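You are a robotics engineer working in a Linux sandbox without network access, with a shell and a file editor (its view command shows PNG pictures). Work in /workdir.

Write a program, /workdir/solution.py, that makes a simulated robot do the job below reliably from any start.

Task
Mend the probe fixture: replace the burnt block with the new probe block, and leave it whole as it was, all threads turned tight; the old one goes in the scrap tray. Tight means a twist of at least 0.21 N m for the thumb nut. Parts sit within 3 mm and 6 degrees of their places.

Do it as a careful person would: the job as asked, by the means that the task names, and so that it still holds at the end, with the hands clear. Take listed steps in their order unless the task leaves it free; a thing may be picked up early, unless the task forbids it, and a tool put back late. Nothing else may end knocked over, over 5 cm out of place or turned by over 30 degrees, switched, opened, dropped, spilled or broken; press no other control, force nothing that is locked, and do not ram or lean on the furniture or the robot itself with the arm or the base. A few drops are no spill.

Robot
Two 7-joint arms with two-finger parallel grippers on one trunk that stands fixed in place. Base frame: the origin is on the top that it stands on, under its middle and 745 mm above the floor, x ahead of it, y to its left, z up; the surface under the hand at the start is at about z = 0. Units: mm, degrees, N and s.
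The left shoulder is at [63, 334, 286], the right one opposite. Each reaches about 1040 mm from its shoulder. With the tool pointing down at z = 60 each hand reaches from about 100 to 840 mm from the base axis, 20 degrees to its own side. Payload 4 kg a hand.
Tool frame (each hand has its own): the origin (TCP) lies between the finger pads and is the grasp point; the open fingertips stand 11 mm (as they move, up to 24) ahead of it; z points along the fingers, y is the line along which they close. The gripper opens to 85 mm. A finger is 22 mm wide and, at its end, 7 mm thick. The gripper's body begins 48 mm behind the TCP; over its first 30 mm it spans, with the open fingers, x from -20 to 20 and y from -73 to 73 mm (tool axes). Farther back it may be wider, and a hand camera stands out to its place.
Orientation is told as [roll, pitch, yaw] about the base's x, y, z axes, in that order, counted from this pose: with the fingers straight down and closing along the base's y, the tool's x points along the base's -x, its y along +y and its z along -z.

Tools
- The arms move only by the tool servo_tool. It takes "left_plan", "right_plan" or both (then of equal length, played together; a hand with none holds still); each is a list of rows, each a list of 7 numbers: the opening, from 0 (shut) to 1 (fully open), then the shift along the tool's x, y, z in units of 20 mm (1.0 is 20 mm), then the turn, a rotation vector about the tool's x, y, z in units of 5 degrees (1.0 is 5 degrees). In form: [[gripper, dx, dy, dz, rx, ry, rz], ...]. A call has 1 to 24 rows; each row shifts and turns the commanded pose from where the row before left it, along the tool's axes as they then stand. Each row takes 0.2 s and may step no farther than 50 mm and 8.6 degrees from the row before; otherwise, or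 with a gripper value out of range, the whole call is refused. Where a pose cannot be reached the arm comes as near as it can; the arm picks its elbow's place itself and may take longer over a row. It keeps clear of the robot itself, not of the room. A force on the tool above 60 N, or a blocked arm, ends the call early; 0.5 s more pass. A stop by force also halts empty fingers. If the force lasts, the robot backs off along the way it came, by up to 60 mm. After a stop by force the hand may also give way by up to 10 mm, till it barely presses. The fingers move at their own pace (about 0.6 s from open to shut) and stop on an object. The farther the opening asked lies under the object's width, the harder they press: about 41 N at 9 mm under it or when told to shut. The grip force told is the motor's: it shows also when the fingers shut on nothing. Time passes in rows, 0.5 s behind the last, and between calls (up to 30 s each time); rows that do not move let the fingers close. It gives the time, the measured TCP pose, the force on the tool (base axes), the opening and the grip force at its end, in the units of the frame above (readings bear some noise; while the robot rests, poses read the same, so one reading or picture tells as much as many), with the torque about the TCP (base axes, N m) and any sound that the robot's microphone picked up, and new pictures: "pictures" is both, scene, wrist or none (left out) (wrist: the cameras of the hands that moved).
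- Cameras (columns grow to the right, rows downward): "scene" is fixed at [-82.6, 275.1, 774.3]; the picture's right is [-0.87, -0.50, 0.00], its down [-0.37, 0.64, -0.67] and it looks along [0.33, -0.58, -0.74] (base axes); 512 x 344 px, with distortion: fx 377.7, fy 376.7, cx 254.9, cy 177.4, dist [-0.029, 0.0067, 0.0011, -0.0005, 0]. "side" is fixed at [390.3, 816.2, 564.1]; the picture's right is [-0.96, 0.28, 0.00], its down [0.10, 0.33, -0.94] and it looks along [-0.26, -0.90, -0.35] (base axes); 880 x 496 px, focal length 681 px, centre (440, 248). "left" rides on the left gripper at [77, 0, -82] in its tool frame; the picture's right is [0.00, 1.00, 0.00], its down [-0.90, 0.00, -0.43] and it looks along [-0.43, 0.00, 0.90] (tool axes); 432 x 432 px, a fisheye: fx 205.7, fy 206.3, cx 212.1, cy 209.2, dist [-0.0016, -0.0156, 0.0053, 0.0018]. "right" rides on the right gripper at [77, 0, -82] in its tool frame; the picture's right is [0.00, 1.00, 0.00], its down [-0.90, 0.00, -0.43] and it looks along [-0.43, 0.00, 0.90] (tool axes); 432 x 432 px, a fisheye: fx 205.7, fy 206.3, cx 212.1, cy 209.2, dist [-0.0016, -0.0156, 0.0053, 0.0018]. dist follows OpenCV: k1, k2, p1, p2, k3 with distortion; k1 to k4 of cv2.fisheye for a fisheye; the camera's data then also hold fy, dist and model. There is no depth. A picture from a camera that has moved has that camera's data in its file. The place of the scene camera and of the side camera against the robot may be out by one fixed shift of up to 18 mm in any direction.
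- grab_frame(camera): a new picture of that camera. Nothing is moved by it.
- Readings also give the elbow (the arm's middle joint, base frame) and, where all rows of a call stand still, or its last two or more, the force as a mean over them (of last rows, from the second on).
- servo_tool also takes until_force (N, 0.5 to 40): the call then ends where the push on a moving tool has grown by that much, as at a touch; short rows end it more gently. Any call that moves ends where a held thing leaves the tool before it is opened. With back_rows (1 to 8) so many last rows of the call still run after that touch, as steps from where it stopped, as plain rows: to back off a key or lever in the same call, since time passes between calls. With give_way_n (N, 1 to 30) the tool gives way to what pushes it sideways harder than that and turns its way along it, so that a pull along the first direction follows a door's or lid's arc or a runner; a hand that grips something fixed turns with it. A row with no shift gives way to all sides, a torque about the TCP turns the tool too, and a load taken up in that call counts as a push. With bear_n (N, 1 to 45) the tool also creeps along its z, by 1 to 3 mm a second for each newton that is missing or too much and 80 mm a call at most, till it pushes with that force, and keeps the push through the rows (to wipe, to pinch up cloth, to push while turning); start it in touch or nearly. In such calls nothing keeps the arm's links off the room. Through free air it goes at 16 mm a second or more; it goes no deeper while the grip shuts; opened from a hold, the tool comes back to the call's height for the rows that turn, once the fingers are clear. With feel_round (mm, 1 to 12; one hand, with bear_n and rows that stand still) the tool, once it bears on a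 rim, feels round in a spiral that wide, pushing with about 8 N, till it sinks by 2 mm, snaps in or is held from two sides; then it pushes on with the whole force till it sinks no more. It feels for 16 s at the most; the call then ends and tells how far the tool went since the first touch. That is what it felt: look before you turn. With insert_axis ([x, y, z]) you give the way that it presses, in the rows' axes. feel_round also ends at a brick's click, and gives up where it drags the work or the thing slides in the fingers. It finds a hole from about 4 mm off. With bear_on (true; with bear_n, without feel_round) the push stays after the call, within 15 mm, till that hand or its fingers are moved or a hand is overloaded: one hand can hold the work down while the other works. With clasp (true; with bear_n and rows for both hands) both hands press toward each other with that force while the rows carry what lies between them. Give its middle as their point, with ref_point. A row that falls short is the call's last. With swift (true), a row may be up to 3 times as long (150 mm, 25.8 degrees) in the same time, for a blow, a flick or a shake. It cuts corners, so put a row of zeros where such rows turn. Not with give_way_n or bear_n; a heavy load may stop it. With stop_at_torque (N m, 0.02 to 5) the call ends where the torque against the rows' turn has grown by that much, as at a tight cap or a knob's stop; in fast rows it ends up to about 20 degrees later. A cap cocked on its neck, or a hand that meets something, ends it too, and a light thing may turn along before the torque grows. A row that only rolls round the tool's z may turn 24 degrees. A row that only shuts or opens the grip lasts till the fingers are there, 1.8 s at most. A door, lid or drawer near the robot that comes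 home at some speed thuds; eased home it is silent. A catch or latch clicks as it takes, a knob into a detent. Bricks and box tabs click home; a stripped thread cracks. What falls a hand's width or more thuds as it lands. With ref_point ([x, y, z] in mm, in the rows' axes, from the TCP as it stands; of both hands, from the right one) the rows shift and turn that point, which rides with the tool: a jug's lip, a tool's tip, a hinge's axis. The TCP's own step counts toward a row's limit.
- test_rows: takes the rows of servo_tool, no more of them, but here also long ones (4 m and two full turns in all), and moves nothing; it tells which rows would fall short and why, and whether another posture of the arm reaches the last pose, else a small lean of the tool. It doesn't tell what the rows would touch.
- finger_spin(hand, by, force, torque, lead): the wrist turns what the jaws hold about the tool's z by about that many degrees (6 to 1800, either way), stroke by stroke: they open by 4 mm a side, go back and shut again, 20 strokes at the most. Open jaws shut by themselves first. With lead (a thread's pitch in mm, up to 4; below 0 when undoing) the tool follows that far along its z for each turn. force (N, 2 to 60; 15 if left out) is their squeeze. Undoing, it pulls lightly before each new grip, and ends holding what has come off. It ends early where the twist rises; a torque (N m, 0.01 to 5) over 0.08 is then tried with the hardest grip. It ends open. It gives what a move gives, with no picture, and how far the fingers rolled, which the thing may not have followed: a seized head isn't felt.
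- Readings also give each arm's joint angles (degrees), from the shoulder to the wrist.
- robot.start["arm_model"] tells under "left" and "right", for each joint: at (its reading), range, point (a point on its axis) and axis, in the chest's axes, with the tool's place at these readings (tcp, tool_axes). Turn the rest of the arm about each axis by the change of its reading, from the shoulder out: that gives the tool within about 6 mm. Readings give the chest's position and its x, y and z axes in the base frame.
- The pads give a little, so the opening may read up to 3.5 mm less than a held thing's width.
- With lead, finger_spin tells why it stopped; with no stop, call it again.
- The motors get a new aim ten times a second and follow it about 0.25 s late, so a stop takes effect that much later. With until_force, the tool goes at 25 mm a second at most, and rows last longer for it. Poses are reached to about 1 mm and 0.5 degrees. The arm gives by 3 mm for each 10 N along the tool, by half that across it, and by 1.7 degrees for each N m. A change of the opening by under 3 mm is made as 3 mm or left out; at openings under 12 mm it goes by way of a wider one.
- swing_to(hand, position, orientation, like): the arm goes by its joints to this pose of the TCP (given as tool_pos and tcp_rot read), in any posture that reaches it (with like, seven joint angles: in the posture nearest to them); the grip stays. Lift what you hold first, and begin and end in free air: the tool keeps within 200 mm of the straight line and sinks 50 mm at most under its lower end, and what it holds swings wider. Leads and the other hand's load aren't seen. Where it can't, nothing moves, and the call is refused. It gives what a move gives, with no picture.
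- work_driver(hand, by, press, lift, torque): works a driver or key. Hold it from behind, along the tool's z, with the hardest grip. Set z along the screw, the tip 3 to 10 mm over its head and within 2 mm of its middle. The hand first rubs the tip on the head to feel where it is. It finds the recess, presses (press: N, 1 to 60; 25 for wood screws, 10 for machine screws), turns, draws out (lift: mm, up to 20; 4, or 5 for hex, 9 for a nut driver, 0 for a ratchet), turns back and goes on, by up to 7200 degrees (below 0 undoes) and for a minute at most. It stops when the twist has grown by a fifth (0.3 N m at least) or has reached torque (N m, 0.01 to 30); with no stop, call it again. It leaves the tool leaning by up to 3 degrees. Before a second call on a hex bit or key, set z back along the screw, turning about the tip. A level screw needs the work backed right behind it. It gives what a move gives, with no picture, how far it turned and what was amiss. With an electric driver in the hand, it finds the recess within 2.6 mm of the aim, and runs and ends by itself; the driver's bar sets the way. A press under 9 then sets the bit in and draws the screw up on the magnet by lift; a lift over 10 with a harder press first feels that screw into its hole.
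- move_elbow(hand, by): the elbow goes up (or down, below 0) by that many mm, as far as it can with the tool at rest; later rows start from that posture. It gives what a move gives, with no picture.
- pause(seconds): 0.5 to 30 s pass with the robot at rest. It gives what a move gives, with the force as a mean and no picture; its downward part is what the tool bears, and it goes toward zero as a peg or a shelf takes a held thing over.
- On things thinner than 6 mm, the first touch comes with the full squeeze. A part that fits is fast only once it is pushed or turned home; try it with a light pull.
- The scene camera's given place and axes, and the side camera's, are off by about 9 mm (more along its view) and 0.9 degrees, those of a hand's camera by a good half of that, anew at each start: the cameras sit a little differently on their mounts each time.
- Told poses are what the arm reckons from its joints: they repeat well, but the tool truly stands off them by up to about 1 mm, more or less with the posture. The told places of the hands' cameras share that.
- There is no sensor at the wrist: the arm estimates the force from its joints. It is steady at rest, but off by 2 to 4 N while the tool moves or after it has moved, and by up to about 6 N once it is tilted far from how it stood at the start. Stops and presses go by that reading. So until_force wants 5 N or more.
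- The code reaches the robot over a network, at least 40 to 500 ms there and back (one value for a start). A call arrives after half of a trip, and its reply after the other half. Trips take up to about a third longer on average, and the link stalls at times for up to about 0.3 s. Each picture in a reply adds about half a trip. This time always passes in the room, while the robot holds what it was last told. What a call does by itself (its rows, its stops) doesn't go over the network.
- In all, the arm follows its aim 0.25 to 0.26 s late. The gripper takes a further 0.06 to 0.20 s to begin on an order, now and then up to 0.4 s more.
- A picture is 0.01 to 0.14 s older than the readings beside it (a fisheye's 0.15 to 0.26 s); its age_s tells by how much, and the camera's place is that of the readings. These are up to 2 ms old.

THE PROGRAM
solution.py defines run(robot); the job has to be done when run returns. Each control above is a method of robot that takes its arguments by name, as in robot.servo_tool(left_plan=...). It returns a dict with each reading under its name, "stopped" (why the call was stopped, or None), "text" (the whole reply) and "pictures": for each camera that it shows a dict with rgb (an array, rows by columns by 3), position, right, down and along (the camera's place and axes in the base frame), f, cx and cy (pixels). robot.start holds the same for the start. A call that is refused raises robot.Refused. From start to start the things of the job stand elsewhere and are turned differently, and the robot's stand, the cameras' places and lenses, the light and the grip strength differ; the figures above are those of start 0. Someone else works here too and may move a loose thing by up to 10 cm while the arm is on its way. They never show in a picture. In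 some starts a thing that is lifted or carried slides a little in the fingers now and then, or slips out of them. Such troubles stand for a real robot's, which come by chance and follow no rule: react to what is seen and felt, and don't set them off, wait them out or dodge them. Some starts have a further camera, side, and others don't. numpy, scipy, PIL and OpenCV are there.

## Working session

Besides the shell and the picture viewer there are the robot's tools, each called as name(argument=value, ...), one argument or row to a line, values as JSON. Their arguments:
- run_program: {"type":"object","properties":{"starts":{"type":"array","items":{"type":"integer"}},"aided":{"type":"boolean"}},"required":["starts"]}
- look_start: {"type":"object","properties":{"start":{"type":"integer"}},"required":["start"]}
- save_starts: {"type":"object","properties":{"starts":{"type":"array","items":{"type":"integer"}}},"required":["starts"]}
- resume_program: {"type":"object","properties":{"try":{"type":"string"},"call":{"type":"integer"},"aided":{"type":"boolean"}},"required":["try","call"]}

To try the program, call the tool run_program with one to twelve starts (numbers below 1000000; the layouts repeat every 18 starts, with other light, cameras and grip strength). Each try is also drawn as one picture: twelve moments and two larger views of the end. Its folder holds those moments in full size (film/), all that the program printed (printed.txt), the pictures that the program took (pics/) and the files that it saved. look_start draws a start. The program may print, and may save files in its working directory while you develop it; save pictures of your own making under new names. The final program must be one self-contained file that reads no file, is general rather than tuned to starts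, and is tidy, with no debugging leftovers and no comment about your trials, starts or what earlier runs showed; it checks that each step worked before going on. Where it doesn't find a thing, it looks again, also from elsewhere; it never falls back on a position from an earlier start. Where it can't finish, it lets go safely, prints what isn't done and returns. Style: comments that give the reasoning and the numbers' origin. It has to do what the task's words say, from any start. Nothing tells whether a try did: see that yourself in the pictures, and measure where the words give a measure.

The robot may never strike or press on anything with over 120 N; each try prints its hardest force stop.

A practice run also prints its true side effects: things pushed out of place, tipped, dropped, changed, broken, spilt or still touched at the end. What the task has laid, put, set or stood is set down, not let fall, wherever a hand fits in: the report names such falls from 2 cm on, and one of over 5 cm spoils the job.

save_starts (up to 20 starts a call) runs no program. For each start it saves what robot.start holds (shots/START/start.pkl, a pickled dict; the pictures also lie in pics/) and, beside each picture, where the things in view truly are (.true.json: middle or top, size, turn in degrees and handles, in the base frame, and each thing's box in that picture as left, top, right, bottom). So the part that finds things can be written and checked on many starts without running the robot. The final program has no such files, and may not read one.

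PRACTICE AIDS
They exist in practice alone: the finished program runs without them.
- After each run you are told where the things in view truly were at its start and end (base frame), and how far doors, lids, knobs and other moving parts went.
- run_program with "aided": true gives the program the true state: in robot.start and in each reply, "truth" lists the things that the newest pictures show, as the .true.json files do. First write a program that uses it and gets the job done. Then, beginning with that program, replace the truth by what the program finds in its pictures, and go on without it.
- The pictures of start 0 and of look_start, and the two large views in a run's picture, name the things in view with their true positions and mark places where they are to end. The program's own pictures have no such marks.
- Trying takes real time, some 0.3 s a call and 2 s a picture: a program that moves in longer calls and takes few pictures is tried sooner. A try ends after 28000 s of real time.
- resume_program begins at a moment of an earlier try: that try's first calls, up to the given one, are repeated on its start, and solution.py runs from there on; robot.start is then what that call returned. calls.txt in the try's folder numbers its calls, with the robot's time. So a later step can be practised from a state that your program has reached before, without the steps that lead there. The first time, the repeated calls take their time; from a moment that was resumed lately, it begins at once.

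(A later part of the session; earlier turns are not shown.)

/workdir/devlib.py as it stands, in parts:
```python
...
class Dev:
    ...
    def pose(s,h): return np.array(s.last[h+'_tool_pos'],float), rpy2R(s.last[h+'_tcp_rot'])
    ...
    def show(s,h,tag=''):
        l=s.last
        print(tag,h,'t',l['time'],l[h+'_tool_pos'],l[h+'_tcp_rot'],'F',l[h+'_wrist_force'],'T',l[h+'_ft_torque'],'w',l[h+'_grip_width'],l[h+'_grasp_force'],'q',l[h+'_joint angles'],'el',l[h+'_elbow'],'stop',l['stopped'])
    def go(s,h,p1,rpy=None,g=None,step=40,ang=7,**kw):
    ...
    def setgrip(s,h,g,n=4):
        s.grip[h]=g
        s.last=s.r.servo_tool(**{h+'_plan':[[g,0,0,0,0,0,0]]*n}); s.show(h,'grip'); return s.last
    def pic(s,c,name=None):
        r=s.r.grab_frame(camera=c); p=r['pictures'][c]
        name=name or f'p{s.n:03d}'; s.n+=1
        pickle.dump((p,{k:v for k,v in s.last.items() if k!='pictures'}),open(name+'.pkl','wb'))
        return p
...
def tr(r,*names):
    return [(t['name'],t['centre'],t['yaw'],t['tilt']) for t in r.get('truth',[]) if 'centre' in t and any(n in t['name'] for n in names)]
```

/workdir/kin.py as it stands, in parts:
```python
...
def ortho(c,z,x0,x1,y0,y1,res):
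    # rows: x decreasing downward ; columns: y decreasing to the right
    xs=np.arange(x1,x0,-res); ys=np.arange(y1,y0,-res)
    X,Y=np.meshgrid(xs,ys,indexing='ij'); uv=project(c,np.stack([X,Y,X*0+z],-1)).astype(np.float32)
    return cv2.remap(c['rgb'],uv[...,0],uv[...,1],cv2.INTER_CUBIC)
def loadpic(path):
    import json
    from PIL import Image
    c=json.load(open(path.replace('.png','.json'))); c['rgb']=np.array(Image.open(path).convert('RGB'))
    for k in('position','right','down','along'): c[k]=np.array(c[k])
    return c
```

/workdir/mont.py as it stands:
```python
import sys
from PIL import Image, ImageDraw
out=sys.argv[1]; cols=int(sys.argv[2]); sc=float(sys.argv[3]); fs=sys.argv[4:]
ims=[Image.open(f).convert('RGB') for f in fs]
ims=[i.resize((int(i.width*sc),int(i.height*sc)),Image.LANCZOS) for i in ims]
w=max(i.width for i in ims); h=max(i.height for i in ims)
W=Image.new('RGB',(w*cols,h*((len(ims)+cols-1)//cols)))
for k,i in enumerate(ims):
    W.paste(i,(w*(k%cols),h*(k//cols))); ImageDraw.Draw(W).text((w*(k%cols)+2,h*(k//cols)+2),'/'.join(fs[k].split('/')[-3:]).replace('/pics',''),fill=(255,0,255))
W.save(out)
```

```bash
cd /workdir; cat runs/006_start0/printed.txt | sed -e 's/ stop None//; s/thumb nut//g' | cut -c1-200 | awk 'NR<32 || NR>62'
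```

```text
go right t 1.2 [424.5, -468.9, 400.2] [0.0, -0.1, 0.0] F [1.2, 0.0, -0.4] T [-0.01, 0.05, -0.12] w 85.2 0.0 q [15.0, 12.0, 46.9, 79.1, -8.8, 92.5, -149.1] el [150.9, -313.2, 695.9]
park right t 3.6 [74.8, -605.1, 283.5] [0.1, 0.0, -3.5] F [1.9, 0.8, -0.3] T [-0.01, 0.36, -0.11] w 85.2 0.0 q [-3.5, -15.4, 69.4, 115.0, 15.2, 71.2, -116.3] el [-47.1, -333.1, 692.9]
go left t 5.5 [249.6, -24.4, 370.7] [-0.1, 0.0, 20.1] F [0.6, -1.7, 1.8] T [0.29, 0.03, 0.1] w 85.2 0.1 q [50.0, 12.8, -15.2, 80.7, 3.4, 86.9, 94.8] el [123.0, 263.0, 696.0]
go left t 8.1 [176.8, -203.2, 199.5] [0.0, -0.5, 90.0] F [1.9, -1.1, -1.1] T [0.03, 0.24, 0.12] w 42.8 0.0 q [76.6, 37.3, -1.8, 73.5, 1.2, 69.7, 11.6] el [124.0, 82.9, 621.0]
go left t 11.3 [176.7, -327.2, 111.3] [0.1, 0.1, -179.9] F [0.3, -1.0, -0.3] T [0.27, 0.03, -0.06] w 42.8 0.0 q [86.1, 59.8, 18.9, 45.5, -16.7, 76.5, -72.5] el [90.1, -34.1, 495.1]
go left t 12.9 [177.2, -327.1, 75.6] [0.1, 0.0, 179.9] F [-1.8, -1.6, -1.2] T [0.18, -0.27, -0.14] w 42.8 0.1 q [86.2, 61.7, 18.3, 48.1, -16.9, 72.0, -71.9] el [90.8, -39.9, 483.1]
left hand would fall short: row 6, 7, 8, 9, 10, 11, 12, 13, 14 (row 6: the arm would meet the robot's body; short by 0.0 mm and 3.0 degrees; no clear posture reaches the last pose from here; it does w
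left hand would fall short: row 7, 8, 9, 10, 11, 12, 13, 14 (row 7: the arm would meet the robot's body; short by 0.0 mm and 7.0 degrees; no clear posture reaches the last pose from here; it does with
go left t 15.2 [177.3, -326.6, 76.5] [0.2, -0.1, 125.1] F [-0.1, 0.6, 0.2] T [-0.21, 0.07, 0.0] w 42.8 0.0 q [82.0, 61.3, 6.7, 47.6, -6.4, 71.4, -21.7] el [117.0, -35.1, 486.9]
turned 0 left t 18.3 [176.7, -326.6, 77.5] [0.2, -0.3, -124.9] F [0.3, -0.9, -0.7] T [0.08, -0.29, -0.04] w 29.6 31.9 q [95.9, 66.2, 49.0, 49.4, -44.9, 78.6, -115.2] el [27.8, -55.8, 452.0]
[('', [177.0, -203.0, 58.0], -90.0, 0), ('', [177.0, -327.0, 58.0], 20.0, 0)]
grip left t 19.7 [176.7, -326.6, 77.5] [0.2, -0.3, -124.9] F [0.2, -1.4, -1.0] T [0.1, -0.25, -0.06] w 40.0 0.0 q [95.9, 66.1, 49.0, 49.4, -44.9, 78.6, -115.3] el [27.8, -55.8, 452.0]
back left t 21.7 [178.3, -327.3, 76.8] [0.1, 0.3, 124.9] F [1.0, -1.4, -1.0] T [0.19, 0.2, 0.02] w 40.0 0.1 q [70.0, 64.4, -29.8, 47.0, 27.9, 73.6, -37.1] el [195.0, -23.0, 471.2]
turned 1 left t 24.3 [177.0, -326.2, 77.5] [0.1, -0.4, -125.0] F [-0.3, 3.5, 0.5] T [-0.24, 0.25, 0.07] w 28.8 30.6 q [95.7, 66.0, 48.8, 49.5, -44.8, 78.6, -115.0] el [28.9, -55.1, 451.9]
[('', [177.0, -203.0, 58.0], -90.0, 0), ('', [177.0, -327.0, 59.0], 129.0, 0)]
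grip left t 25.2 [177.8, -326.9, 77.3] [0.1, -0.4, -125.0] F [0.8, -0.4, -0.8] T [-0.17, 0.31, 0.01] w 40.4 0.0 q [95.6, 66.1, 48.7, 49.1, -44.8, 78.7, -115.2] el [30.0, -55.8, 452.0]
back left t 27.5 [177.0, -326.5, 76.6] [0.2, 0.4, 124.8] F [0.7, -0.6, 0.1] T [0.02, 0.0, 0.06] w 40.4 0.1 q [69.9, 64.3, -30.2, 47.4, 28.2, 73.3, -37.3] el [196.1, -22.0, 471.1]
turned 2 left t 30.2 [176.7, -326.5, 77.3] [0.3, -0.2, -125.0] F [2.3, -0.7, -1.4] T [0.04, 0.09, 0.05] w 29.6 31.5 q [95.8, 66.0, 48.5, 49.3, -44.3, 78.5, -115.4] el [29.1, -55.1, 451.8]
[('', [177.0, -203.0, 58.0], -90.0, 0), ('', [177.0, -327.0, 59.0], -120.0, 0)]
grip left t 31.2 [176.6, -326.6, 77.5] [0.3, -0.2, -125.0] F [2.8, -1.2, -1.8] T [0.01, 0.33, -0.01] w 40.0 0.1 q [95.7, 66.0, 48.4, 49.3, -44.2, 78.4, -115.4] el [29.0, -55.1, 452.9]
back left t 33.3 [178.1, -327.2, 76.9] [0.3, 0.2, 125.0] F [0.2, -2.4, -1.7] T [0.19, 0.05, -0.07] w 40.0 0.0 q [69.9, 64.5, -30.0, 46.8, 27.9, 73.7, -37.2] el [196.1, -22.9, 470.1]
turned 3 left t 35.9 [177.2, -326.3, 77.8] [0.1, -0.2, -124.8] F [0.7, 3.6, -1.7] T [-0.03, 0.03, -0.12] w 29.6 32.5 q [95.8, 66.2, 49.0, 49.2, -44.9, 78.9, -115.4] el [29.2, -56.1, 450.9]
[('', [177.0, -203.0, 58.0], -90.0, 0), ('', [177.0, -327.0, 59.0], -10.0, 0)]
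grip left t 37.3 [177.2, -326.3, 77.8] [0.1, -0.2, -124.6] F [1.2, 0.1, -3.7] T [-0.11, 0.1, -0.09] w 40.0 0.1 q [95.7, 66.1, 48.8, 49.2, -44.7, 78.8, -115.6] el [28.9, -54.8, 451.9]
back left t 39.5 [177.1, -327.3, 76.9] [0.1, 0.4, 124.8] F [1.2, -0.4, -0.6] T [-0.1, 0.07, -0.02] w 40.0 0.1 q [70.0, 64.3, -29.8, 47.2, 27.9, 73.4, -37.2] el [195.1, -23.1, 471.0]
go left t 40.3 [176.6, -326.5, 75.7] [0.1, -0.1, 124.9] F [0.8, -0.3, -1.4] T [-0.02, 0.0, -0.04] w 40.0 0.0 q [70.1, 64.6, -29.7, 46.6, 27.6, 74.1, -37.0] el [195.0, -23.9, 469.1]
turned 4 left t 43.3 [176.5, -327.3, 76.5] [-0.2, -0.1, -124.8] F [-2.2, -3.6, 0.2] T [0.17, -0.13, -0.1] w 28.8 29.3 q [95.4, 66.5, 48.8, 48.4, -44.9, 79.4, -115.7] el [31.0, -57.0, 449.0]
[('', [177.0, -203.0, 58.0], -90.0, 0), ('', [177.0, -327.0, 60.0], 100.0, 0)]
grip left t 44.5 [177.5, -326.8, 76.3] [-0.2, -0.1, -124.8] F [-0.2, -1.8, -0.3] T [0.15, -0.08, -0.1] w 40.0 0.2 q [95.4, 66.5, 48.8, 48.5, -44.8, 79.3, -115.6] el [31.0, -57.0, 449.0]
back left t 46.5 [177.3, -326.7, 75.9] [0.2, -0.2, 124.9] F [0.3, -0.3, -0.4] T [-0.04, 0.09, -0.12] w 40.0 0.0 q [69.9, 64.8, -30.3, 46.3, 28.0, 74.3, -37.0] el [196.0, -23.9, 467.9]
turned 5 left t 49.1 [176.8, -326.8, 76.2] [-0.2, -0.2, -124.7] F [1.6, 1.2, -1.1] T [-0.44, 0.18, 0.0] w 29.6 31.0 q [95.4, 66.4, 48.4, 48.6, -44.5, 79.1, -115.8] el [31.0, -56.1, 450.0]
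grip left t 92.1 [176.4, -327.0, 77.3] [-0.1, -0.3, -124.6] F [0.8, -1.5, 0.2] T [0.05, 0.12, -0.04] w 40.4 0.2 q [95.5, 66.2, 48.6, 48.9, -44.7, 79.0, -115.7] el [30.0, -56.0, 451.1]
back left t 94.2 [176.9, -326.9, 76.9] [0.2, -0.2, 125.4] F [-0.6, -0.4, -0.2] T [-0.19, -0.01, -0.03] w 40.4 0.1 q [69.8, 64.9, -30.8, 46.1, 28.5, 74.6, -37.7] el [197.0, -23.9, 467.0]
turned 13 left t 96.8 [176.7, -326.7, 77.2] [-0.1, -0.3, -124.4] F [1.3, -1.0, -0.6] T [0.21, 0.1, -0.13] w 28.8 28.3 q [95.4, 66.1, 48.1, 48.8, -44.3, 78.9, -116.1] el [31.1, -56.2, 451.9]
[('', [177.0, -203.0, 58.0], -90.0, 0), ('', [177.0, -327.0, 63.0], 10.0, 0)]
grip left t 98.0 [176.7, -326.8, 77.3] [-0.1, -0.3, -124.4] F [0.6, -1.9, -0.7] T [0.19, 0.04, -0.1] w 40.0 0.1 q [95.3, 66.1, 48.1, 48.9, -44.3, 78.8, -116.1] el [31.1, -56.2, 451.9]
back left t 100.0 [177.2, -327.0, 77.3] [0.1, -0.2, 125.1] F [-0.8, 0.2, 1.1] T [-0.19, -0.12, -0.03] w 40.0 0.0 q [69.9, 64.8, -30.5, 46.1, 28.3, 74.6, -37.3] el [196.0, -24.0, 468.0]
turned 14 left t 102.6 [177.3, -326.3, 77.8] [-0.1, -0.4, -124.3] F [2.5, 1.7, 2.0] T [0.15, 0.12, -0.05] w 29.6 30.7 q [95.6, 66.2, 48.9, 49.1, -45.0, 79.0, -115.7] el [30.2, -55.8, 452.0]
[('', [177.0, -203.0, 58.0], -90.0, 0), ('', [177.0, -327.0, 64.0], 121.0, 0)]
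grip left t 104.2 [177.2, -326.3, 77.8] [-0.1, -0.4, -124.2] F [1.5, -1.5, 0.1] T [0.1, 0.18, -0.03] w 39.6 0.2 q [95.6, 66.1, 48.7, 49.2, -44.8, 78.8, -115.9] el [29.8, -55.0, 452.0]
back left t 107.1 [176.4, -327.0, 76.0] [0.1, -0.1, 125.3] F [1.7, -0.8, -0.4] T [-0.05, 0.25, 0.08] w 39.6 0.0 q [70.1, 64.7, -30.0, 46.4, 27.9, 74.2, -37.5] el [195.1, -24.0, 468.0]
turned 15 left t 110.0 [176.7, -327.1, 76.4] [-0.1, 0.0, -124.5] F [2.0, 3.4, -1.1] T [-0.07, 0.27, 0.08] w 29.6 32.0 q [95.6, 66.5, 49.0, 48.4, -44.8, 79.3, -116.0] el [30.1, -57.1, 449.2]
[('', [177.0, -203.0, 58.0], -90.0, 0), ('', [177.0, -327.0, 64.0], -129.0, 0)]
grip left t 112.1 [176.8, -327.0, 77.9] [-0.1, 0.0, -124.5] F [2.2, 0.2, -1.3] T [-0.06, 0.41, -0.04] w 39.6 0.0 q [95.5, 66.4, 48.8, 48.4, -44.6, 79.4, -116.1] el [30.0, -56.1, 449.9]
back left t 114.2 [177.2, -327.1, 76.8] [0.2, -0.2, 125.2] F [-0.6, -0.4, 1.9] T [0.08, -0.01, -0.03] w 39.6 0.0 q [69.9, 64.8, -30.3, 46.2, 28.0, 74.5, -37.3] el [196.1, -24.1, 468.0]
go left t 115.0 [176.7, -326.8, 75.9] [0.2, -0.2, 125.3] F [-0.5, -0.2, 1.3] T [0.09, 0.0, -0.05] w 39.6 0.0 q [70.0, 64.8, -30.2, 46.3, 27.9, 74.3, -37.4] el [196.1, -24.1, 468.0]
turned 16 left t 117.6 [176.7, -326.7, 76.2] [0.2, -0.1, -124.7] F [-0.1, 0.4, 2.1] T [0.02, -0.18, -0.07] w 28.8 23.8 q [95.8, 66.3, 48.9, 49.1, -44.6, 78.7, -115.8] el [27.9, -55.9, 451.1]
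[('', [177.0, -203.0, 58.0], -90.0, 0), ('', [177.0, -327.0, 64.0], -19.0, 0)]
grip left t 118.5 [176.6, -326.8, 76.4] [0.2, -0.1, -124.7] F [-0.9, -0.4, 1.8] T [0.01, -0.25, -0.12] w 40.0 0.1 q [95.8, 66.3, 48.8, 49.1, -44.5, 78.7, -115.8] el [27.9, -55.9, 451.1]
back left t 120.5 [176.5, -326.6, 76.2] [0.1, 0.1, 124.9] F [0.9, -1.6, 1.2] T [0.21, 0.08, -0.15] w 40.0 0.1 q [70.0, 64.5, -30.2, 46.9, 28.2, 73.8, -37.4] el [195.1, -23.9, 469.9]
turned 17 left t 123.3 [176.5, -326.9, 76.4] [0.2, 0.0, -124.8] F [2.2, -0.4, 0.5] T [0.1, 0.1, 0.02] w 29.6 29.8 q [95.7, 66.3, 48.6, 48.9, -44.4, 78.8, -115.8] el [28.9, -56.1, 451.0]
[('', [177.0, -203.0, 58.0], -90.0, 0), ('', [177.0, -327.0, 65.0], 92.0, 0)]
grip left t 124.3 [176.5, -326.9, 76.4] [0.2, 0.0, -124.8] F [1.0, -0.8, 0.4] T [0.05, 0.06, 0.04] w 40.4 0.0 q [95.7, 66.3, 48.5, 48.9, -44.3, 78.7, -115.8] el [28.9, -56.1, 451.0]
back left t 126.4 [176.6, -326.6, 75.5] [0.1, 0.1, 125.1] F [0.4, -0.9, 0.6] T [0.08, 0.1, -0.01] w 40.4 0.0 q [70.0, 64.5, -30.0, 47.0, 28.0, 73.7, -37.5] el [195.0, -23.8, 470.0]
turned 18 left t 129.0 [176.6, -327.1, 77.0] [0.1, -0.3, -125.0] F [0.6, 0.4, 1.0] T [0.09, 0.06, 0.01] w 29.6 31.9 q [95.7, 66.2, 48.7, 49.1, -44.8, 78.7, -115.3] el [28.8, -55.9, 451.0]
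[('', [177.0, -203.0, 58.0], -90.0, 0), ('', [177.0, -327.0, 65.0], -159.0, 0)]
go left t 129.8 [176.6, -327.1, 77.1] [0.1, -0.3, -125.1] F [0.7, -2.5, -4.8] T [0.06, 0.01, 0.01] w 29.6 32.4 q [95.7, 66.2, 48.6, 49.1, -44.6, 78.6, -115.2] el [28.9, -56.0, 452.0]
[('', [177.0, -203.0, 58.0], -90.0, 0), ('', [177.0, -327.0, 65.0], -159.0, 0)]
go left t 130.6 [176.5, -327.1, 77.0] [0.1, -0.3, -125.1] F [0.6, -2.0, -6.6] T [0.02, -0.02, 0.01] w 29.6 32.0 q [95.7, 66.1, 48.6, 49.2, -44.6, 78.6, -115.2] el [28.9, -56.0, 452.0]
grip left t 132.4 [176.6, -327.2, 77.2] [0.2, -0.3, -125.1] F [0.5, -1.4, -1.0] T [0.1, 0.04, -0.02] w 39.6 0.1 q [95.7, 66.1, 48.6, 49.2, -44.6, 78.6, -115.2] el [28.9, -56.0, 452.0]
back left t 134.4 [176.7, -326.6, 78.5] [0.1, 0.1, 124.8] F [-0.4, -0.6, 0.5] T [-0.04, -0.14, -0.08] w 39.6 0.1 q [69.9, 64.4, -30.4, 46.7, 28.3, 74.2, -37.3] el [196.0, -23.0, 470.0]
turned 19 left t 137.0 [176.1, -327.3, 79.6] [0.2, -0.2, -124.9] F [0.8, -1.8, 1.4] T [0.34, -0.01, 0.0] w 28.8 27.9 q [95.7, 66.0, 48.6, 48.9, -44.3, 78.9, -115.6] el [28.8, -55.0, 453.1]
[('', [177.0, -203.0, 58.0], -90.0, 0), ('', [177.0, -327.0, 65.0], -49.0, 0)]
go left t 137.8 [176.4, -327.0, 82.5] [0.2, -0.2, -125.0] F [1.6, -2.3, -1.1] T [0.41, 0.05, -0.06] w 28.8 27.9 q [95.7, 65.7, 48.5, 48.9, -44.1, 79.1, -115.6] el [30.1, -54.1, 454.0]
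[('', [177.0, -203.0, 58.0], -90.0, 0), ('', [177.0, -327.0, 68.0], -49.0, 0)]
OFF?
82.25621318817139
```

```bash
cd /workdir; grep -A0 "fall short" runs/006_start0/printed.txt; cat >> devlib.py <<'E'
def roll(g,deg,dz=0):
    n=int(np.ceil(abs(deg)/23.5)); return [[g,0,0,dz/n/20,0,0,deg/n/5]]*n
def Z(g,n=1): return [[g,0,0,0,0,0,0]]*n
E
cat > solution.py <<'E'
import sys; sys.path.insert(0,'/workdir')
from devlib import *
def run(robot):
    d=Dev(robot); t0=time.time()
    h='left'; d.grip[h]=.25
    d.go(h,[177,-327,110]); d.go(h,[270,-180,110],[0,0,180]); d.go(h,[270,-180,33]); 
    d.go(h,[270,-180,18],step=3,until_force=6); d.setgrip(h,.5,1); d.go(h,[270,-180,110])
    d.go(h,[177,-203,110],[0,0,100]); d.go(h,[177,-203,76])
    for i in range(7):
        rows=Z(.25)+roll(.25,-141,-.49)+Z(.47)+roll(.47,141,.49)
        d.last=r=robot.servo_tool(left_plan=rows); d.last=r=robot.servo_tool(left_plan=rows); d.show(h,'turned %d'%i); print(tr(r,'nut'))
    for i in range(2):
        d.last=r=robot.servo_tool(left_plan=rows)
    d.setgrip(h,.25,1); print(tr(d.last,'nut'))
    d.go(h,[177,-203,82],step=2);d.go(h,[177,-203,110]); print(tr(d.last,'nut'))
    d.go(h,[270,-100,110],[0,0,180]); d.go(h,[270,-100,33]); 
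    d.go(h,[270,-100,15],step=3,until_force=6); d.setgrip(h,.5,1); d.go(h,[270,-100,110])
    d.go(h,[177,-265,130],[0,0,90],g=.8); d.pic(h)
    d.go(h,[177,-265,62],step=20); d.pic(h)
    d.setgrip(h,.4,1); d.pic(h)
    d.go(h,[177,-265,70],step=2);  d.go(h,[177,-265,100],step=10); d.pic(h); d.pic('side'); print(tr(d.last,'plate','block'))
    d.go(h,[230,60,100],[0,0,90]); d.go(h,[230,60,30]);  d.go(h,[230,60,15],step=3,until_force=6); d.setgrip(h,.8,1); d.go(h,[230,60,120]); d.pic(h)
    d.go(h,[177,-265,130],[0,0,90],g=.7); d.pic(h)
    d.go(h,[177,-265,48],step=20); d.pic(h)
    d.setgrip(h,.3,1); d.pic(h)
    for z in(50,52,55,60): d.go(h,[177,-265,z],step=2); print(tr(d.last,'burnt'))
    d.go(h,[177,-265,110],step=10); d.pic(h); d.pic('side'); print(tr(d.last,'plate','block'))
    d.go(h,[310,60,110],[0,0,90]); d.go(h,[310,60,35]);  d.go(h,[310,60,15],step=3,until_force=6); d.setgrip(h,.7,1); d.go(h,[310,60,120]); d.pic(h)
    d.go(h,[177,-200,130],[0,0,90]); d.pic(h); d.go(h,[177,-200,90],[0,0,180]); d.pic(h); d.pic('side')
    print(time.time()-t0)
E
```

```text
left hand would fall short: row 6, 7, 8, 9, 10, 11, 12, 13, 14 (row 6: the arm would meet the robot's body; short by 0.0 mm and 3.0 degrees; no clear posture reaches the last pose from here; it does with the tool turned by [-10.0, 12.0, 0.0] degrees about the base axes)
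left hand would fall short: row 7, 8, 9, 10, 11, 12, 13, 14 (row 7: the arm would meet the robot's body; short by 0.0 mm and 7.0 degrees; no clear posture reaches the last pose from here; it does with the tool turned by [-11.0, 10.0, 0.0] degrees about the base axes)
```

resume_program(
  try="006_start0",
  call=78,
  aided=true,
)

```text
start 0: the program ran to its end; ended at 285 s after 72 calls; force stops 0; side effects: none; picture: runs/007_start0/film.png
truly, at the start (base frame, mm): probe block middle [124.0, -62.0, 15.0], turned -50.0 degrees; guide plate middle [177.0, -265.0, 45.0], turned -90.0 degrees; thumb nut middle [177.0, -203.0, 58.0], turned -90.0 degrees; thumb nut middle [177.0, -327.0, 58.0], turned -90.0 degrees; burnt block middle [177.0, -265.0, 39.0], turned -90.0 degrees; scrap tray top [133.0, -581.0, 4.0], turned -98.0 degrees; leaflet middle [453.0, -293.0, 133.0], turned -104.0 degrees; small probe carton middle [547.0, 155.0, 50.0], turned -86.0 degrees; small pin carton middle [537.0, -765.0, 50.0], turned -89.0 degrees; scrap tray middle [133.0, -581.0, 20.0], turned -98.0 degrees
truly, at the end (base frame, mm): probe block middle [124.0, -62.0, 15.0], turned -50.0 degrees; guide plate middle [231.0, 60.0, 5.0], turned -90.0 degrees; thumb nut middle [271.0, -100.0, 8.0], turned 41.0 degrees; thumb nut middle [271.0, -179.0, 8.0], turned -104.0 degrees; burnt block middle [310.0, 59.0, 15.0], turned -90.0 degrees; scrap tray top [133.0, -581.0, 4.0], turned -98.0 degrees; scrap tray middle [133.0, -581.0, 20.0], turned -98.0 degrees; leaflet middle [453.0, -293.0, 133.0], turned -104.0 degrees
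-2.1] T [-0.1, -0.12, -0.28] w 40.0 40.8 q [58.2, 64.2, -49.0, 66.7, 46.9, 68.4, -16.0] el [264.9, 14.0, 473.9] stop None
[('burnt block', [178.0, -265.0, 42.0], -90.0, 0)]
go left t 265.7 [176.9, -264.7, 54.6] [0.1, -0.2, 89.7] F [-0.3, 1.0, -2.5] T [-0.2, -0.07, -0.25] w 40.0 40.4 q [58.1, 63.8, -49.0, 66.8, 46.7, 68.6, -16.0] el [264.8, 15.0, 476.1] stop None
[('burnt block', [177.0, -264.0, 45.0], -90.0, 0)]
go left t 267.0 [176.8, -264.4, 60.4] [0.1, -0.2, 89.6] F [-0.7, 1.4, -3.5] T [-0.32, -0.13, -0.14] w 40.0 40.9 q [58.1, 63.4, -49.2, 66.7, 46.4, 69.1, -15.9] el [263.9, 17.1, 479.0] stop None
[('burnt block', [177.0, -264.0, 50.0], -90.0, 0)]
go left t 268.6 [176.9, -264.7, 109.5] [0.1, -0.2, 89.6] F [-1.0, -1.2, -2.8] T [0.01, -0.28, -0.22] w 40.0 41.0 q [58.2, 59.8, -50.3, 64.0, 43.6, 74.1, -13.8] el [257.1, 27.1, 501.9] stop None
[('probe block', [124.0, -62.0, 15.0], -50.0, 0), ('guide plate', [231.0, 60.0, 5.0], -90.0, 0), ('burnt block', [177.0, -265.0, 100.0], -90.0, 0)]
go left t 271.9 [309.1, 59.8, 108.9] [0.2, 0.1, 90.1] F [1.0, -0.3, -1.4] T [-0.06, 0.08, 0.1] w 40.0 40.8 q [7.0, 39.6, -59.5, 116.3, 44.9, 50.8, -1.9] el [322.9, 306.2, 613.2] stop None
go left t 272.9 [309.5, 59.5, 35.7] [0.1, 0.1, 90.0] F [-0.3, 0.7, -1.6] T [-0.33, -0.02, 0.13] w 40.0 40.8 q [13.5, 46.7, -49.6, 120.0, 57.1, 41.2, -11.6] el [356.2, 267.2, 578.0] stop None
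go left t 274.5 [310.2, 59.4, 25.2] [0.1, 0.1, 90.1] F [-0.9, 0.8, -0.5] T [-0.16, -0.09, 0.1] w 40.0 40.0 q [14.5, 47.8, -48.0, 120.1, 58.6, 39.9, -12.8] el [359.8, 260.0, 572.0] stop stopped in row 5 (left hand): the force on the tool changed by as much as was asked; the commanded pose now lies on the row's line, as far along as the tool got
grip left t 276.2 [310.2, 60.8, 25.1] [0.1, 0.1, 90.1] F [-1.4, 1.2, 1.3] T [-0.17, -0.12, 0.1] w 59.2 0.0 q [14.4, 47.7, -47.8, 120.3, 58.8, 39.7, -12.9] el [360.1, 261.1, 573.0] stop None
go left t 277.4 [310.2, 59.9, 119.5] [0.0, 0.2, 90.1] F [1.3, -1.1, -0.7] T [0.14, 0.11, 0.1] w 59.2 0.2 q [5.7, 38.8, -61.2, 115.6, 43.8, 52.2, -1.0] el [318.9, 313.0, 616.9] stop None
go left t 280.5 [178.0, -200.0, 131.2] [0.1, 0.1, 90.1] F [0.9, -2.0, -0.1] T [0.21, 0.07, -0.18] w 59.2 0.0 q [50.7, 52.2, -53.2, 79.5, 42.5, 69.2, -18.1] el [275.1, 79.8, 548.0] stop None
go left t 284.5 [176.4, -200.7, 88.4] [-0.2, 0.1, 179.9] F [0.4, -1.2, 1.3] T [0.0, 0.04, -0.13] w 59.2 0.0 q [60.9, 48.4, -30.4, 82.1, 26.9, 57.0, -97.6] el [216.9, 60.0, 568.1] stop None
99.58296465873718
```

```bash
cd /workdir; cat runs/007_start0/printed.txt | sed -e 's/ stop None//; s/thumb nut//g; s/ q \[.*\] el/ el/' | cut -c1-170; cd runs/007_start0/pics; python3 ../../../mont.py /workdir/pics/a.png 4 1 *left.png
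```

```text
go left t 138.8 [176.6, -326.4, 109.0] [0.1, -0.2, -125.0] F [-1.0, -1.5, 0.1] T [0.09, -0.21, -0.03] w 28.8 27.8 el [32.9, -50.0, 465.1]
go left t 141.0 [269.4, -180.8, 111.7] [0.1, -0.1, -179.8] F [-2.8, -0.5, 2.5] T [-0.06, -0.32, -0.04] w 28.8 28.0 el [75.0, 17.9, 567.9]
go left t 141.9 [271.2, -179.2, 33.1] [0.2, 0.0, -179.6] F [-1.0, -1.3, 1.4] T [0.07, -0.19, -0.05] w 28.8 28.5 el [84.1, -10.9, 532.0]
go left t 143.8 [270.2, -179.5, 23.6] [0.0, 0.0, -179.7] F [-0.3, 0.0, 1.9] T [-0.1, -0.01, -0.04] w 28.8 28.4 el [84.9, -13.9, 526.0] stop stopped in row 6 (left hand): 
grip left t 144.8 [270.2, -179.5, 23.5] [0.0, 0.0, -179.7] F [-0.2, -0.2, 1.8] T [-0.1, -0.02, -0.04] w 43.2 0.1 el [84.9, -13.9, 526.0]
go left t 145.9 [268.8, -180.3, 110.7] [0.1, 0.0, -179.7] F [-0.4, -2.2, -1.1] T [0.2, 0.02, -0.08] w 43.2 0.0 el [75.0, 19.0, 569.0]
go left t 148.9 [177.8, -203.0, 108.5] [-0.3, -0.4, 99.7] F [1.2, -1.9, 1.3] T [0.28, 0.26, -0.07] w 43.2 0.1 el [74.1, 38.0, 588.9]
go left t 149.7 [176.9, -203.2, 76.7] [-0.2, -0.3, 99.9] F [-1.5, -0.8, -1.8] T [0.02, -0.23, 0.01] w 43.2 0.1 el [77.2, 26.0, 576.0]
turned 0 left t 160.2 [177.2, -203.2, 76.0] [-0.2, -0.3, 99.8] F [0.3, 0.6, 2.0] T [-0.26, -0.01, 0.0] w 40.4 0.1 el [279.1, 59.0, 522.1]
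[('', [177.0, -203.0, 59.0], -172.0, 0), ('', [271.0, -179.0, 8.0], -104.0, 0)]
turned 1 left t 169.9 [177.1, -203.3, 76.9] [-0.1, -0.2, 99.6] F [1.2, -2.9, -0.6] T [0.15, 0.13, -0.06] w 40.0 0.1 el [279.2, 60.2, 523.0]
[('', [177.0, -203.0, 60.0], 104.0, 0), ('', [271.0, -179.0, 8.0], -104.0, 0)]
turned 2 left t 179.7 [176.7, -202.7, 76.0] [-0.1, -0.2, 99.5] F [0.6, 0.6, 0.9] T [-0.36, -0.04, -0.06] w 39.6 0.2 el [278.8, 60.0, 523.0]
[('', [177.0, -203.0, 61.0], 21.0, 0), ('', [271.0, -179.0, 8.0], -104.0, 0)]
turned 3 left t 189.2 [177.0, -203.2, 76.4] [-0.1, -0.4, 99.6] F [-0.9, -2.3, 0.0] T [0.22, -0.19, -0.08] w 39.6 0.1 el [278.0, 59.1, 522.1]
[('', [177.0, -203.0, 62.0], -57.0, 0), ('', [271.0, -179.0, 8.0], -104.0, 0)]
turned 4 left t 199.1 [177.0, -203.2, 76.0] [-0.4, -0.2, 99.8] F [0.8, 0.7, -2.6] T [-0.24, -0.03, -0.02] w 40.0 0.1 el [277.9, 59.2, 522.9]
[('', [177.0, -203.0, 63.0], -137.0, 0), ('', [271.0, -179.0, 8.0], -104.0, 0)]
turned 5 left t 208.6 [176.9, -203.2, 76.7] [-0.2, -0.2, 99.6] F [-0.3, -1.6, -0.4] T [0.18, -0.02, 0.02] w 40.0 0.2 el [277.9, 59.2, 522.9]
[('', [177.0, -203.0, 64.0], 133.0, 0), ('', [271.0, -179.0, 8.0], -104.0, 0)]
turned 6 left t 217.9 [176.9, -202.9, 75.9] [-0.4, -0.3, 99.8] F [-0.5, -1.3, -0.5] T [0.17, -0.13, 0.0] w 40.4 0.0 el [278.0, 59.1, 523.0]
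[('', [177.0, -203.0, 65.0], 45.0, 0), ('', [271.0, -179.0, 8.0], -104.0, 0)]
grip left t 228.3 [176.8, -202.9, 76.2] [-0.2, -0.3, 99.8] F [1.8, -0.7, -2.0] T [-0.06, 0.17, -0.16] w 29.6 32.1 el [278.0, 59.0, 523.0]
[('', [177.0, -203.0, 65.0], -42.0, 0), ('', [271.0, -179.0, 8.0], -104.0, 0)]
go left t 229.5 [176.8, -203.0, 81.9] [-0.2, -0.3, 99.8] F [1.6, -2.2, -3.4] T [0.16, 0.17, -0.15] w 29.6 32.4 el [277.2, 61.1, 526.0]
go left t 230.2 [177.7, -202.9, 109.7] [-0.1, -0.4, 99.8] F [-0.6, -1.4, -1.2] T [0.15, -0.13, -0.21] w 29.6 32.0 el [273.0, 70.0, 539.1]
[('', [178.0, -203.0, 99.0], -42.0, 0), ('', [271.0, -179.0, 8.0], -104.0, 0)]
go left t 233.2 [269.2, -99.9, 110.1] [0.2, 0.0, 180.0] F [-0.9, -0.1, -1.2] T [-0.1, 0.0, -0.01] w 29.6 32.1 el [263.0, 152.0, 609.1]
go left t 234.3 [269.6, -99.9, 33.0] [0.1, 0.0, 179.8] F [0.7, -1.5, -1.6] T [0.04, 0.05, -0.01] w 29.6 32.4 el [281.9, 115.0, 572.0]
go left t 236.2 [270.6, -100.1, 23.5] [0.0, 0.0, 179.8] F [-1.5, -0.9, -0.6] T [0.04, -0.23, 0.04] w 29.6 32.2 el [282.8, 110.0, 567.1] stop stopped in row 6 (left hand):
grip left t 237.1 [270.6, -100.1, 23.4] [0.0, 0.0, 179.8] F [-1.3, -0.9, -1.1] T [-0.01, -0.25, 0.03] w 42.4 0.0 el [282.8, 110.0, 567.1]
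go left t 238.4 [269.9, -99.6, 110.8] [0.1, 0.0, 179.8] F [-1.2, -1.6, -1.3] T [0.07, -0.2, 0.03] w 42.4 0.0 el [261.0, 152.1, 610.2]
go left t 241.7 [177.0, -265.5, 129.5] [-0.1, -0.1, 90.0] F [-0.3, 0.7, 0.8] T [-0.17, 0.0, -0.1] w 68.4 0.0 el [254.9, 31.0, 508.1]
go left t 243.2 [177.0, -265.2, 62.4] [-0.1, -0.1, 90.1] F [0.2, 0.6, 0.7] T [-0.24, -0.08, 0.02] w 68.4 0.0 el [266.0, 17.0, 476.9]
grip left t 244.5 [177.4, -265.0, 62.8] [-0.1, -0.1, 90.1] F [0.2, 0.3, 1.9] T [-0.28, -0.13, 0.01] w 48.0 41.1 el [266.1, 16.9, 478.0]
go left t 246.0 [177.5, -265.1, 68.9] [-0.1, -0.1, 90.1] F [0.5, -0.5, -1.7] T [-0.11, -0.01, -0.01] w 48.0 40.6 el [265.0, 17.9, 481.0]
go left t 247.3 [176.4, -265.4, 100.9] [-0.1, 0.0, 90.1] F [1.5, -1.0, -1.5] T [-0.03, 0.21, -0.02] w 48.0 40.8 el [259.9, 24.9, 496.0]
[('probe block', [124.0, -62.0, 15.0], -50.0, 0), ('guide plate', [177.0, -266.0, 84.0], -90.0, 0), ('burnt block', [177.0, -265.0, 39.0], -90.0, 0)]
go left t 250.7 [229.8, 59.4, 99.9] [0.0, -0.1, 90.1] F [-1.8, -0.2, 0.0] T [-0.13, -0.32, 0.05] w 48.0 40.8 el [300.1, 274.1, 627.1]
go left t 251.7 [230.2, 60.3, 29.8] [-0.1, -0.1, 90.2] F [-0.6, -1.5, 0.8] T [0.13, -0.07, -0.07] w 48.0 40.8 el [321.0, 217.2, 596.0]
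go left t 253.3 [230.5, 59.9, 22.7] [-0.1, -0.1, 90.2] F [-0.6, -2.7, 0.3] T [0.34, -0.03, 0.0] w 48.0 40.8 el [321.8, 210.1, 592.1] stop stopped in row 5 (left hand): th
grip left t 254.3 [230.5, 59.9, 22.7] [-0.1, -0.1, 90.2] F [-0.3, -1.2, 1.0] T [0.15, 0.03, 0.04] w 68.0 0.2 el [321.8, 210.1, 592.1]
go left t 255.5 [230.1, 60.5, 119.8] [-0.2, 0.0, 90.2] F [1.2, -0.4, 0.3] T [-0.03, 0.09, 0.03] w 68.0 0.1 el [286.9, 289.0, 638.0]
go left t 258.1 [176.3, -265.5, 129.0] [0.1, -0.3, 90.1] F [0.7, -1.1, -0.8] T [0.12, 0.08, 0.0] w 60.0 0.1 el [253.1, 29.0, 508.0]
go left t 259.9 [176.8, -265.5, 48.7] [0.1, -0.2, 90.2] F [-0.1, -0.1, 1.0] T [-0.12, 0.01, -0.06] w 60.0 0.0 el [265.1, 13.1, 472.0]
grip left t 261.4 [176.8, -265.7, 48.9] [0.1, -0.2, 89.6] F [-1.0, 0.5, 3.4] T [0.3, -0.18, -0.15] w 40.0 40.5 el [265.1, 13.1, 472.0]
go left t 263.0 [176.4, -264.3, 50.0] [0.1, -0.2, 89.7] F [-0.4, -0.4, -1.7] T [-0.06, -0.1, -0.24] w 40.0 41.3 el [265.1, 14.0, 473.0]
[('burnt block', [177.0, -264.0, 40.0], -90.0, 0)]
go left t 263.9 [177.3, -265.5, 51.8] [0.1, -0.2, 89.6] F [-0.6, 0.7, -2.1] T [-0.1, -0.12, -0.28] w 40.0 40.8 el [264.9, 14.0, 473.9]
[('burnt block', [178.0, -265.0, 42.0], -90.0, 0)]
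go left t 265.7 [176.9, -264.7, 54.6] [0.1, -0.2, 89.7] F [-0.3, 1.0, -2.5] T [-0.2, -0.07, -0.25] w 40.0 40.4 el [264.8, 15.0, 476.1]
[('burnt block', [177.0, -264.0, 45.0], -90.0, 0)]
go left t 267.0 [176.8, -264.4, 60.4] [0.1, -0.2, 89.6] F [-0.7, 1.4, -3.5] T [-0.32, -0.13, -0.14] w 40.0 40.9 el [263.9, 17.1, 479.0]
[('burnt block', [177.0, -264.0, 50.0], -90.0, 0)]
go left t 268.6 [176.9, -264.7, 109.5] [0.1, -0.2, 89.6] F [-1.0, -1.2, -2.8] T [0.01, -0.28, -0.22] w 40.0 41.0 el [257.1, 27.1, 501.9]
[('probe block', [124.0, -62.0, 15.0], -50.0, 0), ('guide plate', [231.0, 60.0, 5.0], -90.0, 0), ('burnt block', [177.0, -265.0, 100.0], -90.0, 0)]
go left t 271.9 [309.1, 59.8, 108.9] [0.2, 0.1, 90.1] F [1.0, -0.3, -1.4] T [-0.06, 0.08, 0.1] w 40.0 40.8 el [322.9, 306.2, 613.2]
go left t 272.9 [309.5, 59.5, 35.7] [0.1, 0.1, 90.0] F [-0.3, 0.7, -1.6] T [-0.33, -0.02, 0.13] w 40.0 40.8 el [356.2, 267.2, 578.0]
go left t 274.5 [310.2, 59.4, 25.2] [0.1, 0.1, 90.1] F [-0.9, 0.8, -0.5] T [-0.16, -0.09, 0.1] w 40.0 40.0 el [359.8, 260.0, 572.0] stop stopped in row 5 (left hand): the
grip left t 276.2 [310.2, 60.8, 25.1] [0.1, 0.1, 90.1] F [-1.4, 1.2, 1.3] T [-0.17, -0.12, 0.1] w 59.2 0.0 el [360.1, 261.1, 573.0]
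go left t 277.4 [310.2, 59.9, 119.5] [0.0, 0.2, 90.1] F [1.3, -1.1, -0.7] T [0.14, 0.11, 0.1] w 59.2 0.2 el [318.9, 313.0, 616.9]
go left t 280.5 [178.0, -200.0, 131.2] [0.1, 0.1, 90.1] F [0.9, -2.0, -0.1] T [0.21, 0.07, -0.18] w 59.2 0.0 el [275.1, 79.8, 548.0]
go left t 284.5 [176.4, -200.7, 88.4] [-0.2, 0.1, 179.9] F [0.4, -1.2, 1.3] T [0.0, 0.04, -0.13] w 59.2 0.0 el [216.9, 60.0, 568.1]
99.58296465873718
```

View /workdir/pics/a.png

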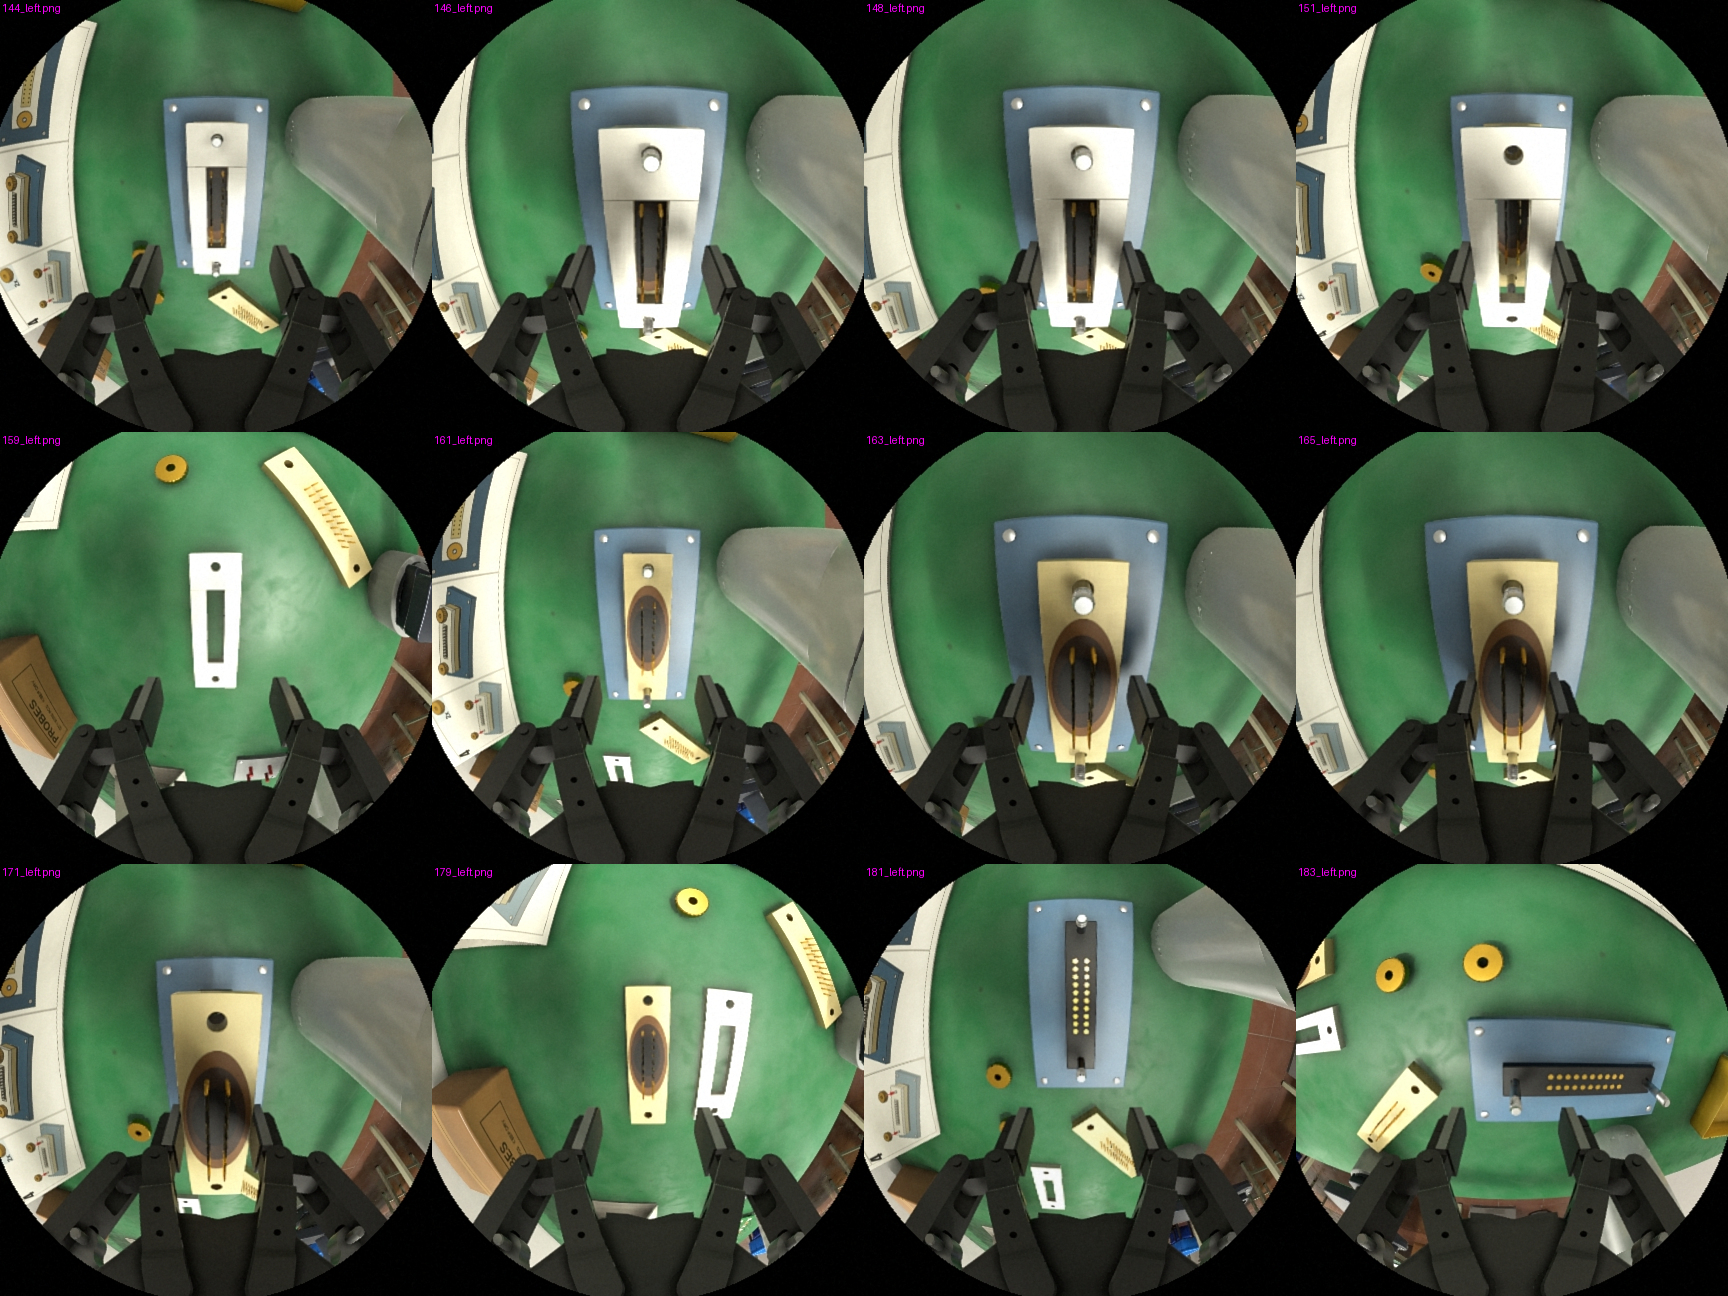

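```bash
cd /workdir; cat > solution.py <<'E'
import sys; sys.path.insert(0,'/workdir')
from devlib import *
def run(robot):
    d=Dev(robot); t0=time.time()
    h='left'; d.grip[h]=.7
    d.go(h,[177,-150,130],[0,0,130]); d.go(h,[124,-62,120]); d.pic(h); d.go(h,[124,-62,25]); d.setgrip(h,.3,1); d.pic(h)
    d.go(h,[124,-62,100]); d.go(h,[177,-265,100],[0,0,90]); d.pic(h); print(tr(d.last,'probe b'))
    for dx,dy,yaw in((0,0,0),(1.5,0,0),(2.5,0,0),(0,1.5,0),(0,2.5,0),(0,-2.5,0),(0,0,2),(4,0,0),(0,0,0)):
        print('== offset',dx,dy,yaw)
        d.go(h,[177+dx,-265+dy,93],[0,0,90+yaw])
        p,R=d.pose(h)
        d.go(h,[p[0],p[1],42],step=3,until_force=8); print(tr(d.last,'probe b'))
        d.last=robot.servo_tool(left_plan=Z(.3,2)); d.show(h,'rest')
        if (dx,dy,yaw)==(4,0,0): d.pic(h)
        if (dx,dy,yaw)!=(0,0,0) or d.n<4: d.n+=1; p,R=d.pose(h); d.go(h,[p[0],p[1],93],step=10)
    d.setgrip(h,.7,1); d.go(h,[177,-265,120]); d.pic(h)
    d.go(h,[231,60,120],[0,0,90],g=.8); d.go(h,[231,60,23.5]); d.setgrip(h,.4,1);  d.go(h,[231,60,100]); d.go(h,[177,-265,100]); d.pic(h)
    for k,(dx,dy,yaw) in enumerate(((0,0,0),(1.5,0,0),(2.5,0,0),(0,1.5,0),(0,2.5,0),(0,0,0))):
        print('== offset',dx,dy,yaw)
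        d.go(h,[177+dx,-265+dy,92],[0,0,90+yaw])
        p,R=d.pose(h)
        d.go(h,[p[0],p[1],55],step=3,until_force=8); print(tr(d.last,'plate'))
        d.last=robot.servo_tool(left_plan=Z(.4,2)); d.show(h,'rest')
        if k<5: p,R=d.pose(h); d.go(h,[p[0],p[1],92],step=10)
    d.setgrip(h,.8,1); d.go(h,[177,-265,120]); d.pic(h)
    d.go(h,[271,-100,120],[0,0,180],g=.5); d.pic(h); d.go(h,[271,-100,25]); d.setgrip(h,.25,1); d.go(h,[271,-100,100]); d.go(h,[177,-203,100],[0,0,235]); d.pic(h)
    print(time.time()-t0)
E
python3 - <<'E'
from kin import *
from PIL import Image
P='runs/007_start0/pics/'
ims=[]
for f,z,cx,cy in(('159',10,231,60),('179',16,310,60),('161',40,177,-265),('181',24,177,-265),('181',64,177,-265),('181',12,177,-265)):
    c=loadpic(P+f+'_left.png'); o=ortho(c,z,cx-55,cx+55,cy-110,cy+110,.25).copy()
    for k in range(0,881,40): o[:6,k:k+1]=(255,0,0)
    for k in range(20,441,40): o[k:k+1,:6]=(255,0,0)
    ims.append(o)
Image.fromarray(np.vstack([np.hstack(ims[i:i+2]) for i in(0,2,4)])).save('pics/a.png')
E
```

```text
(no output)
```

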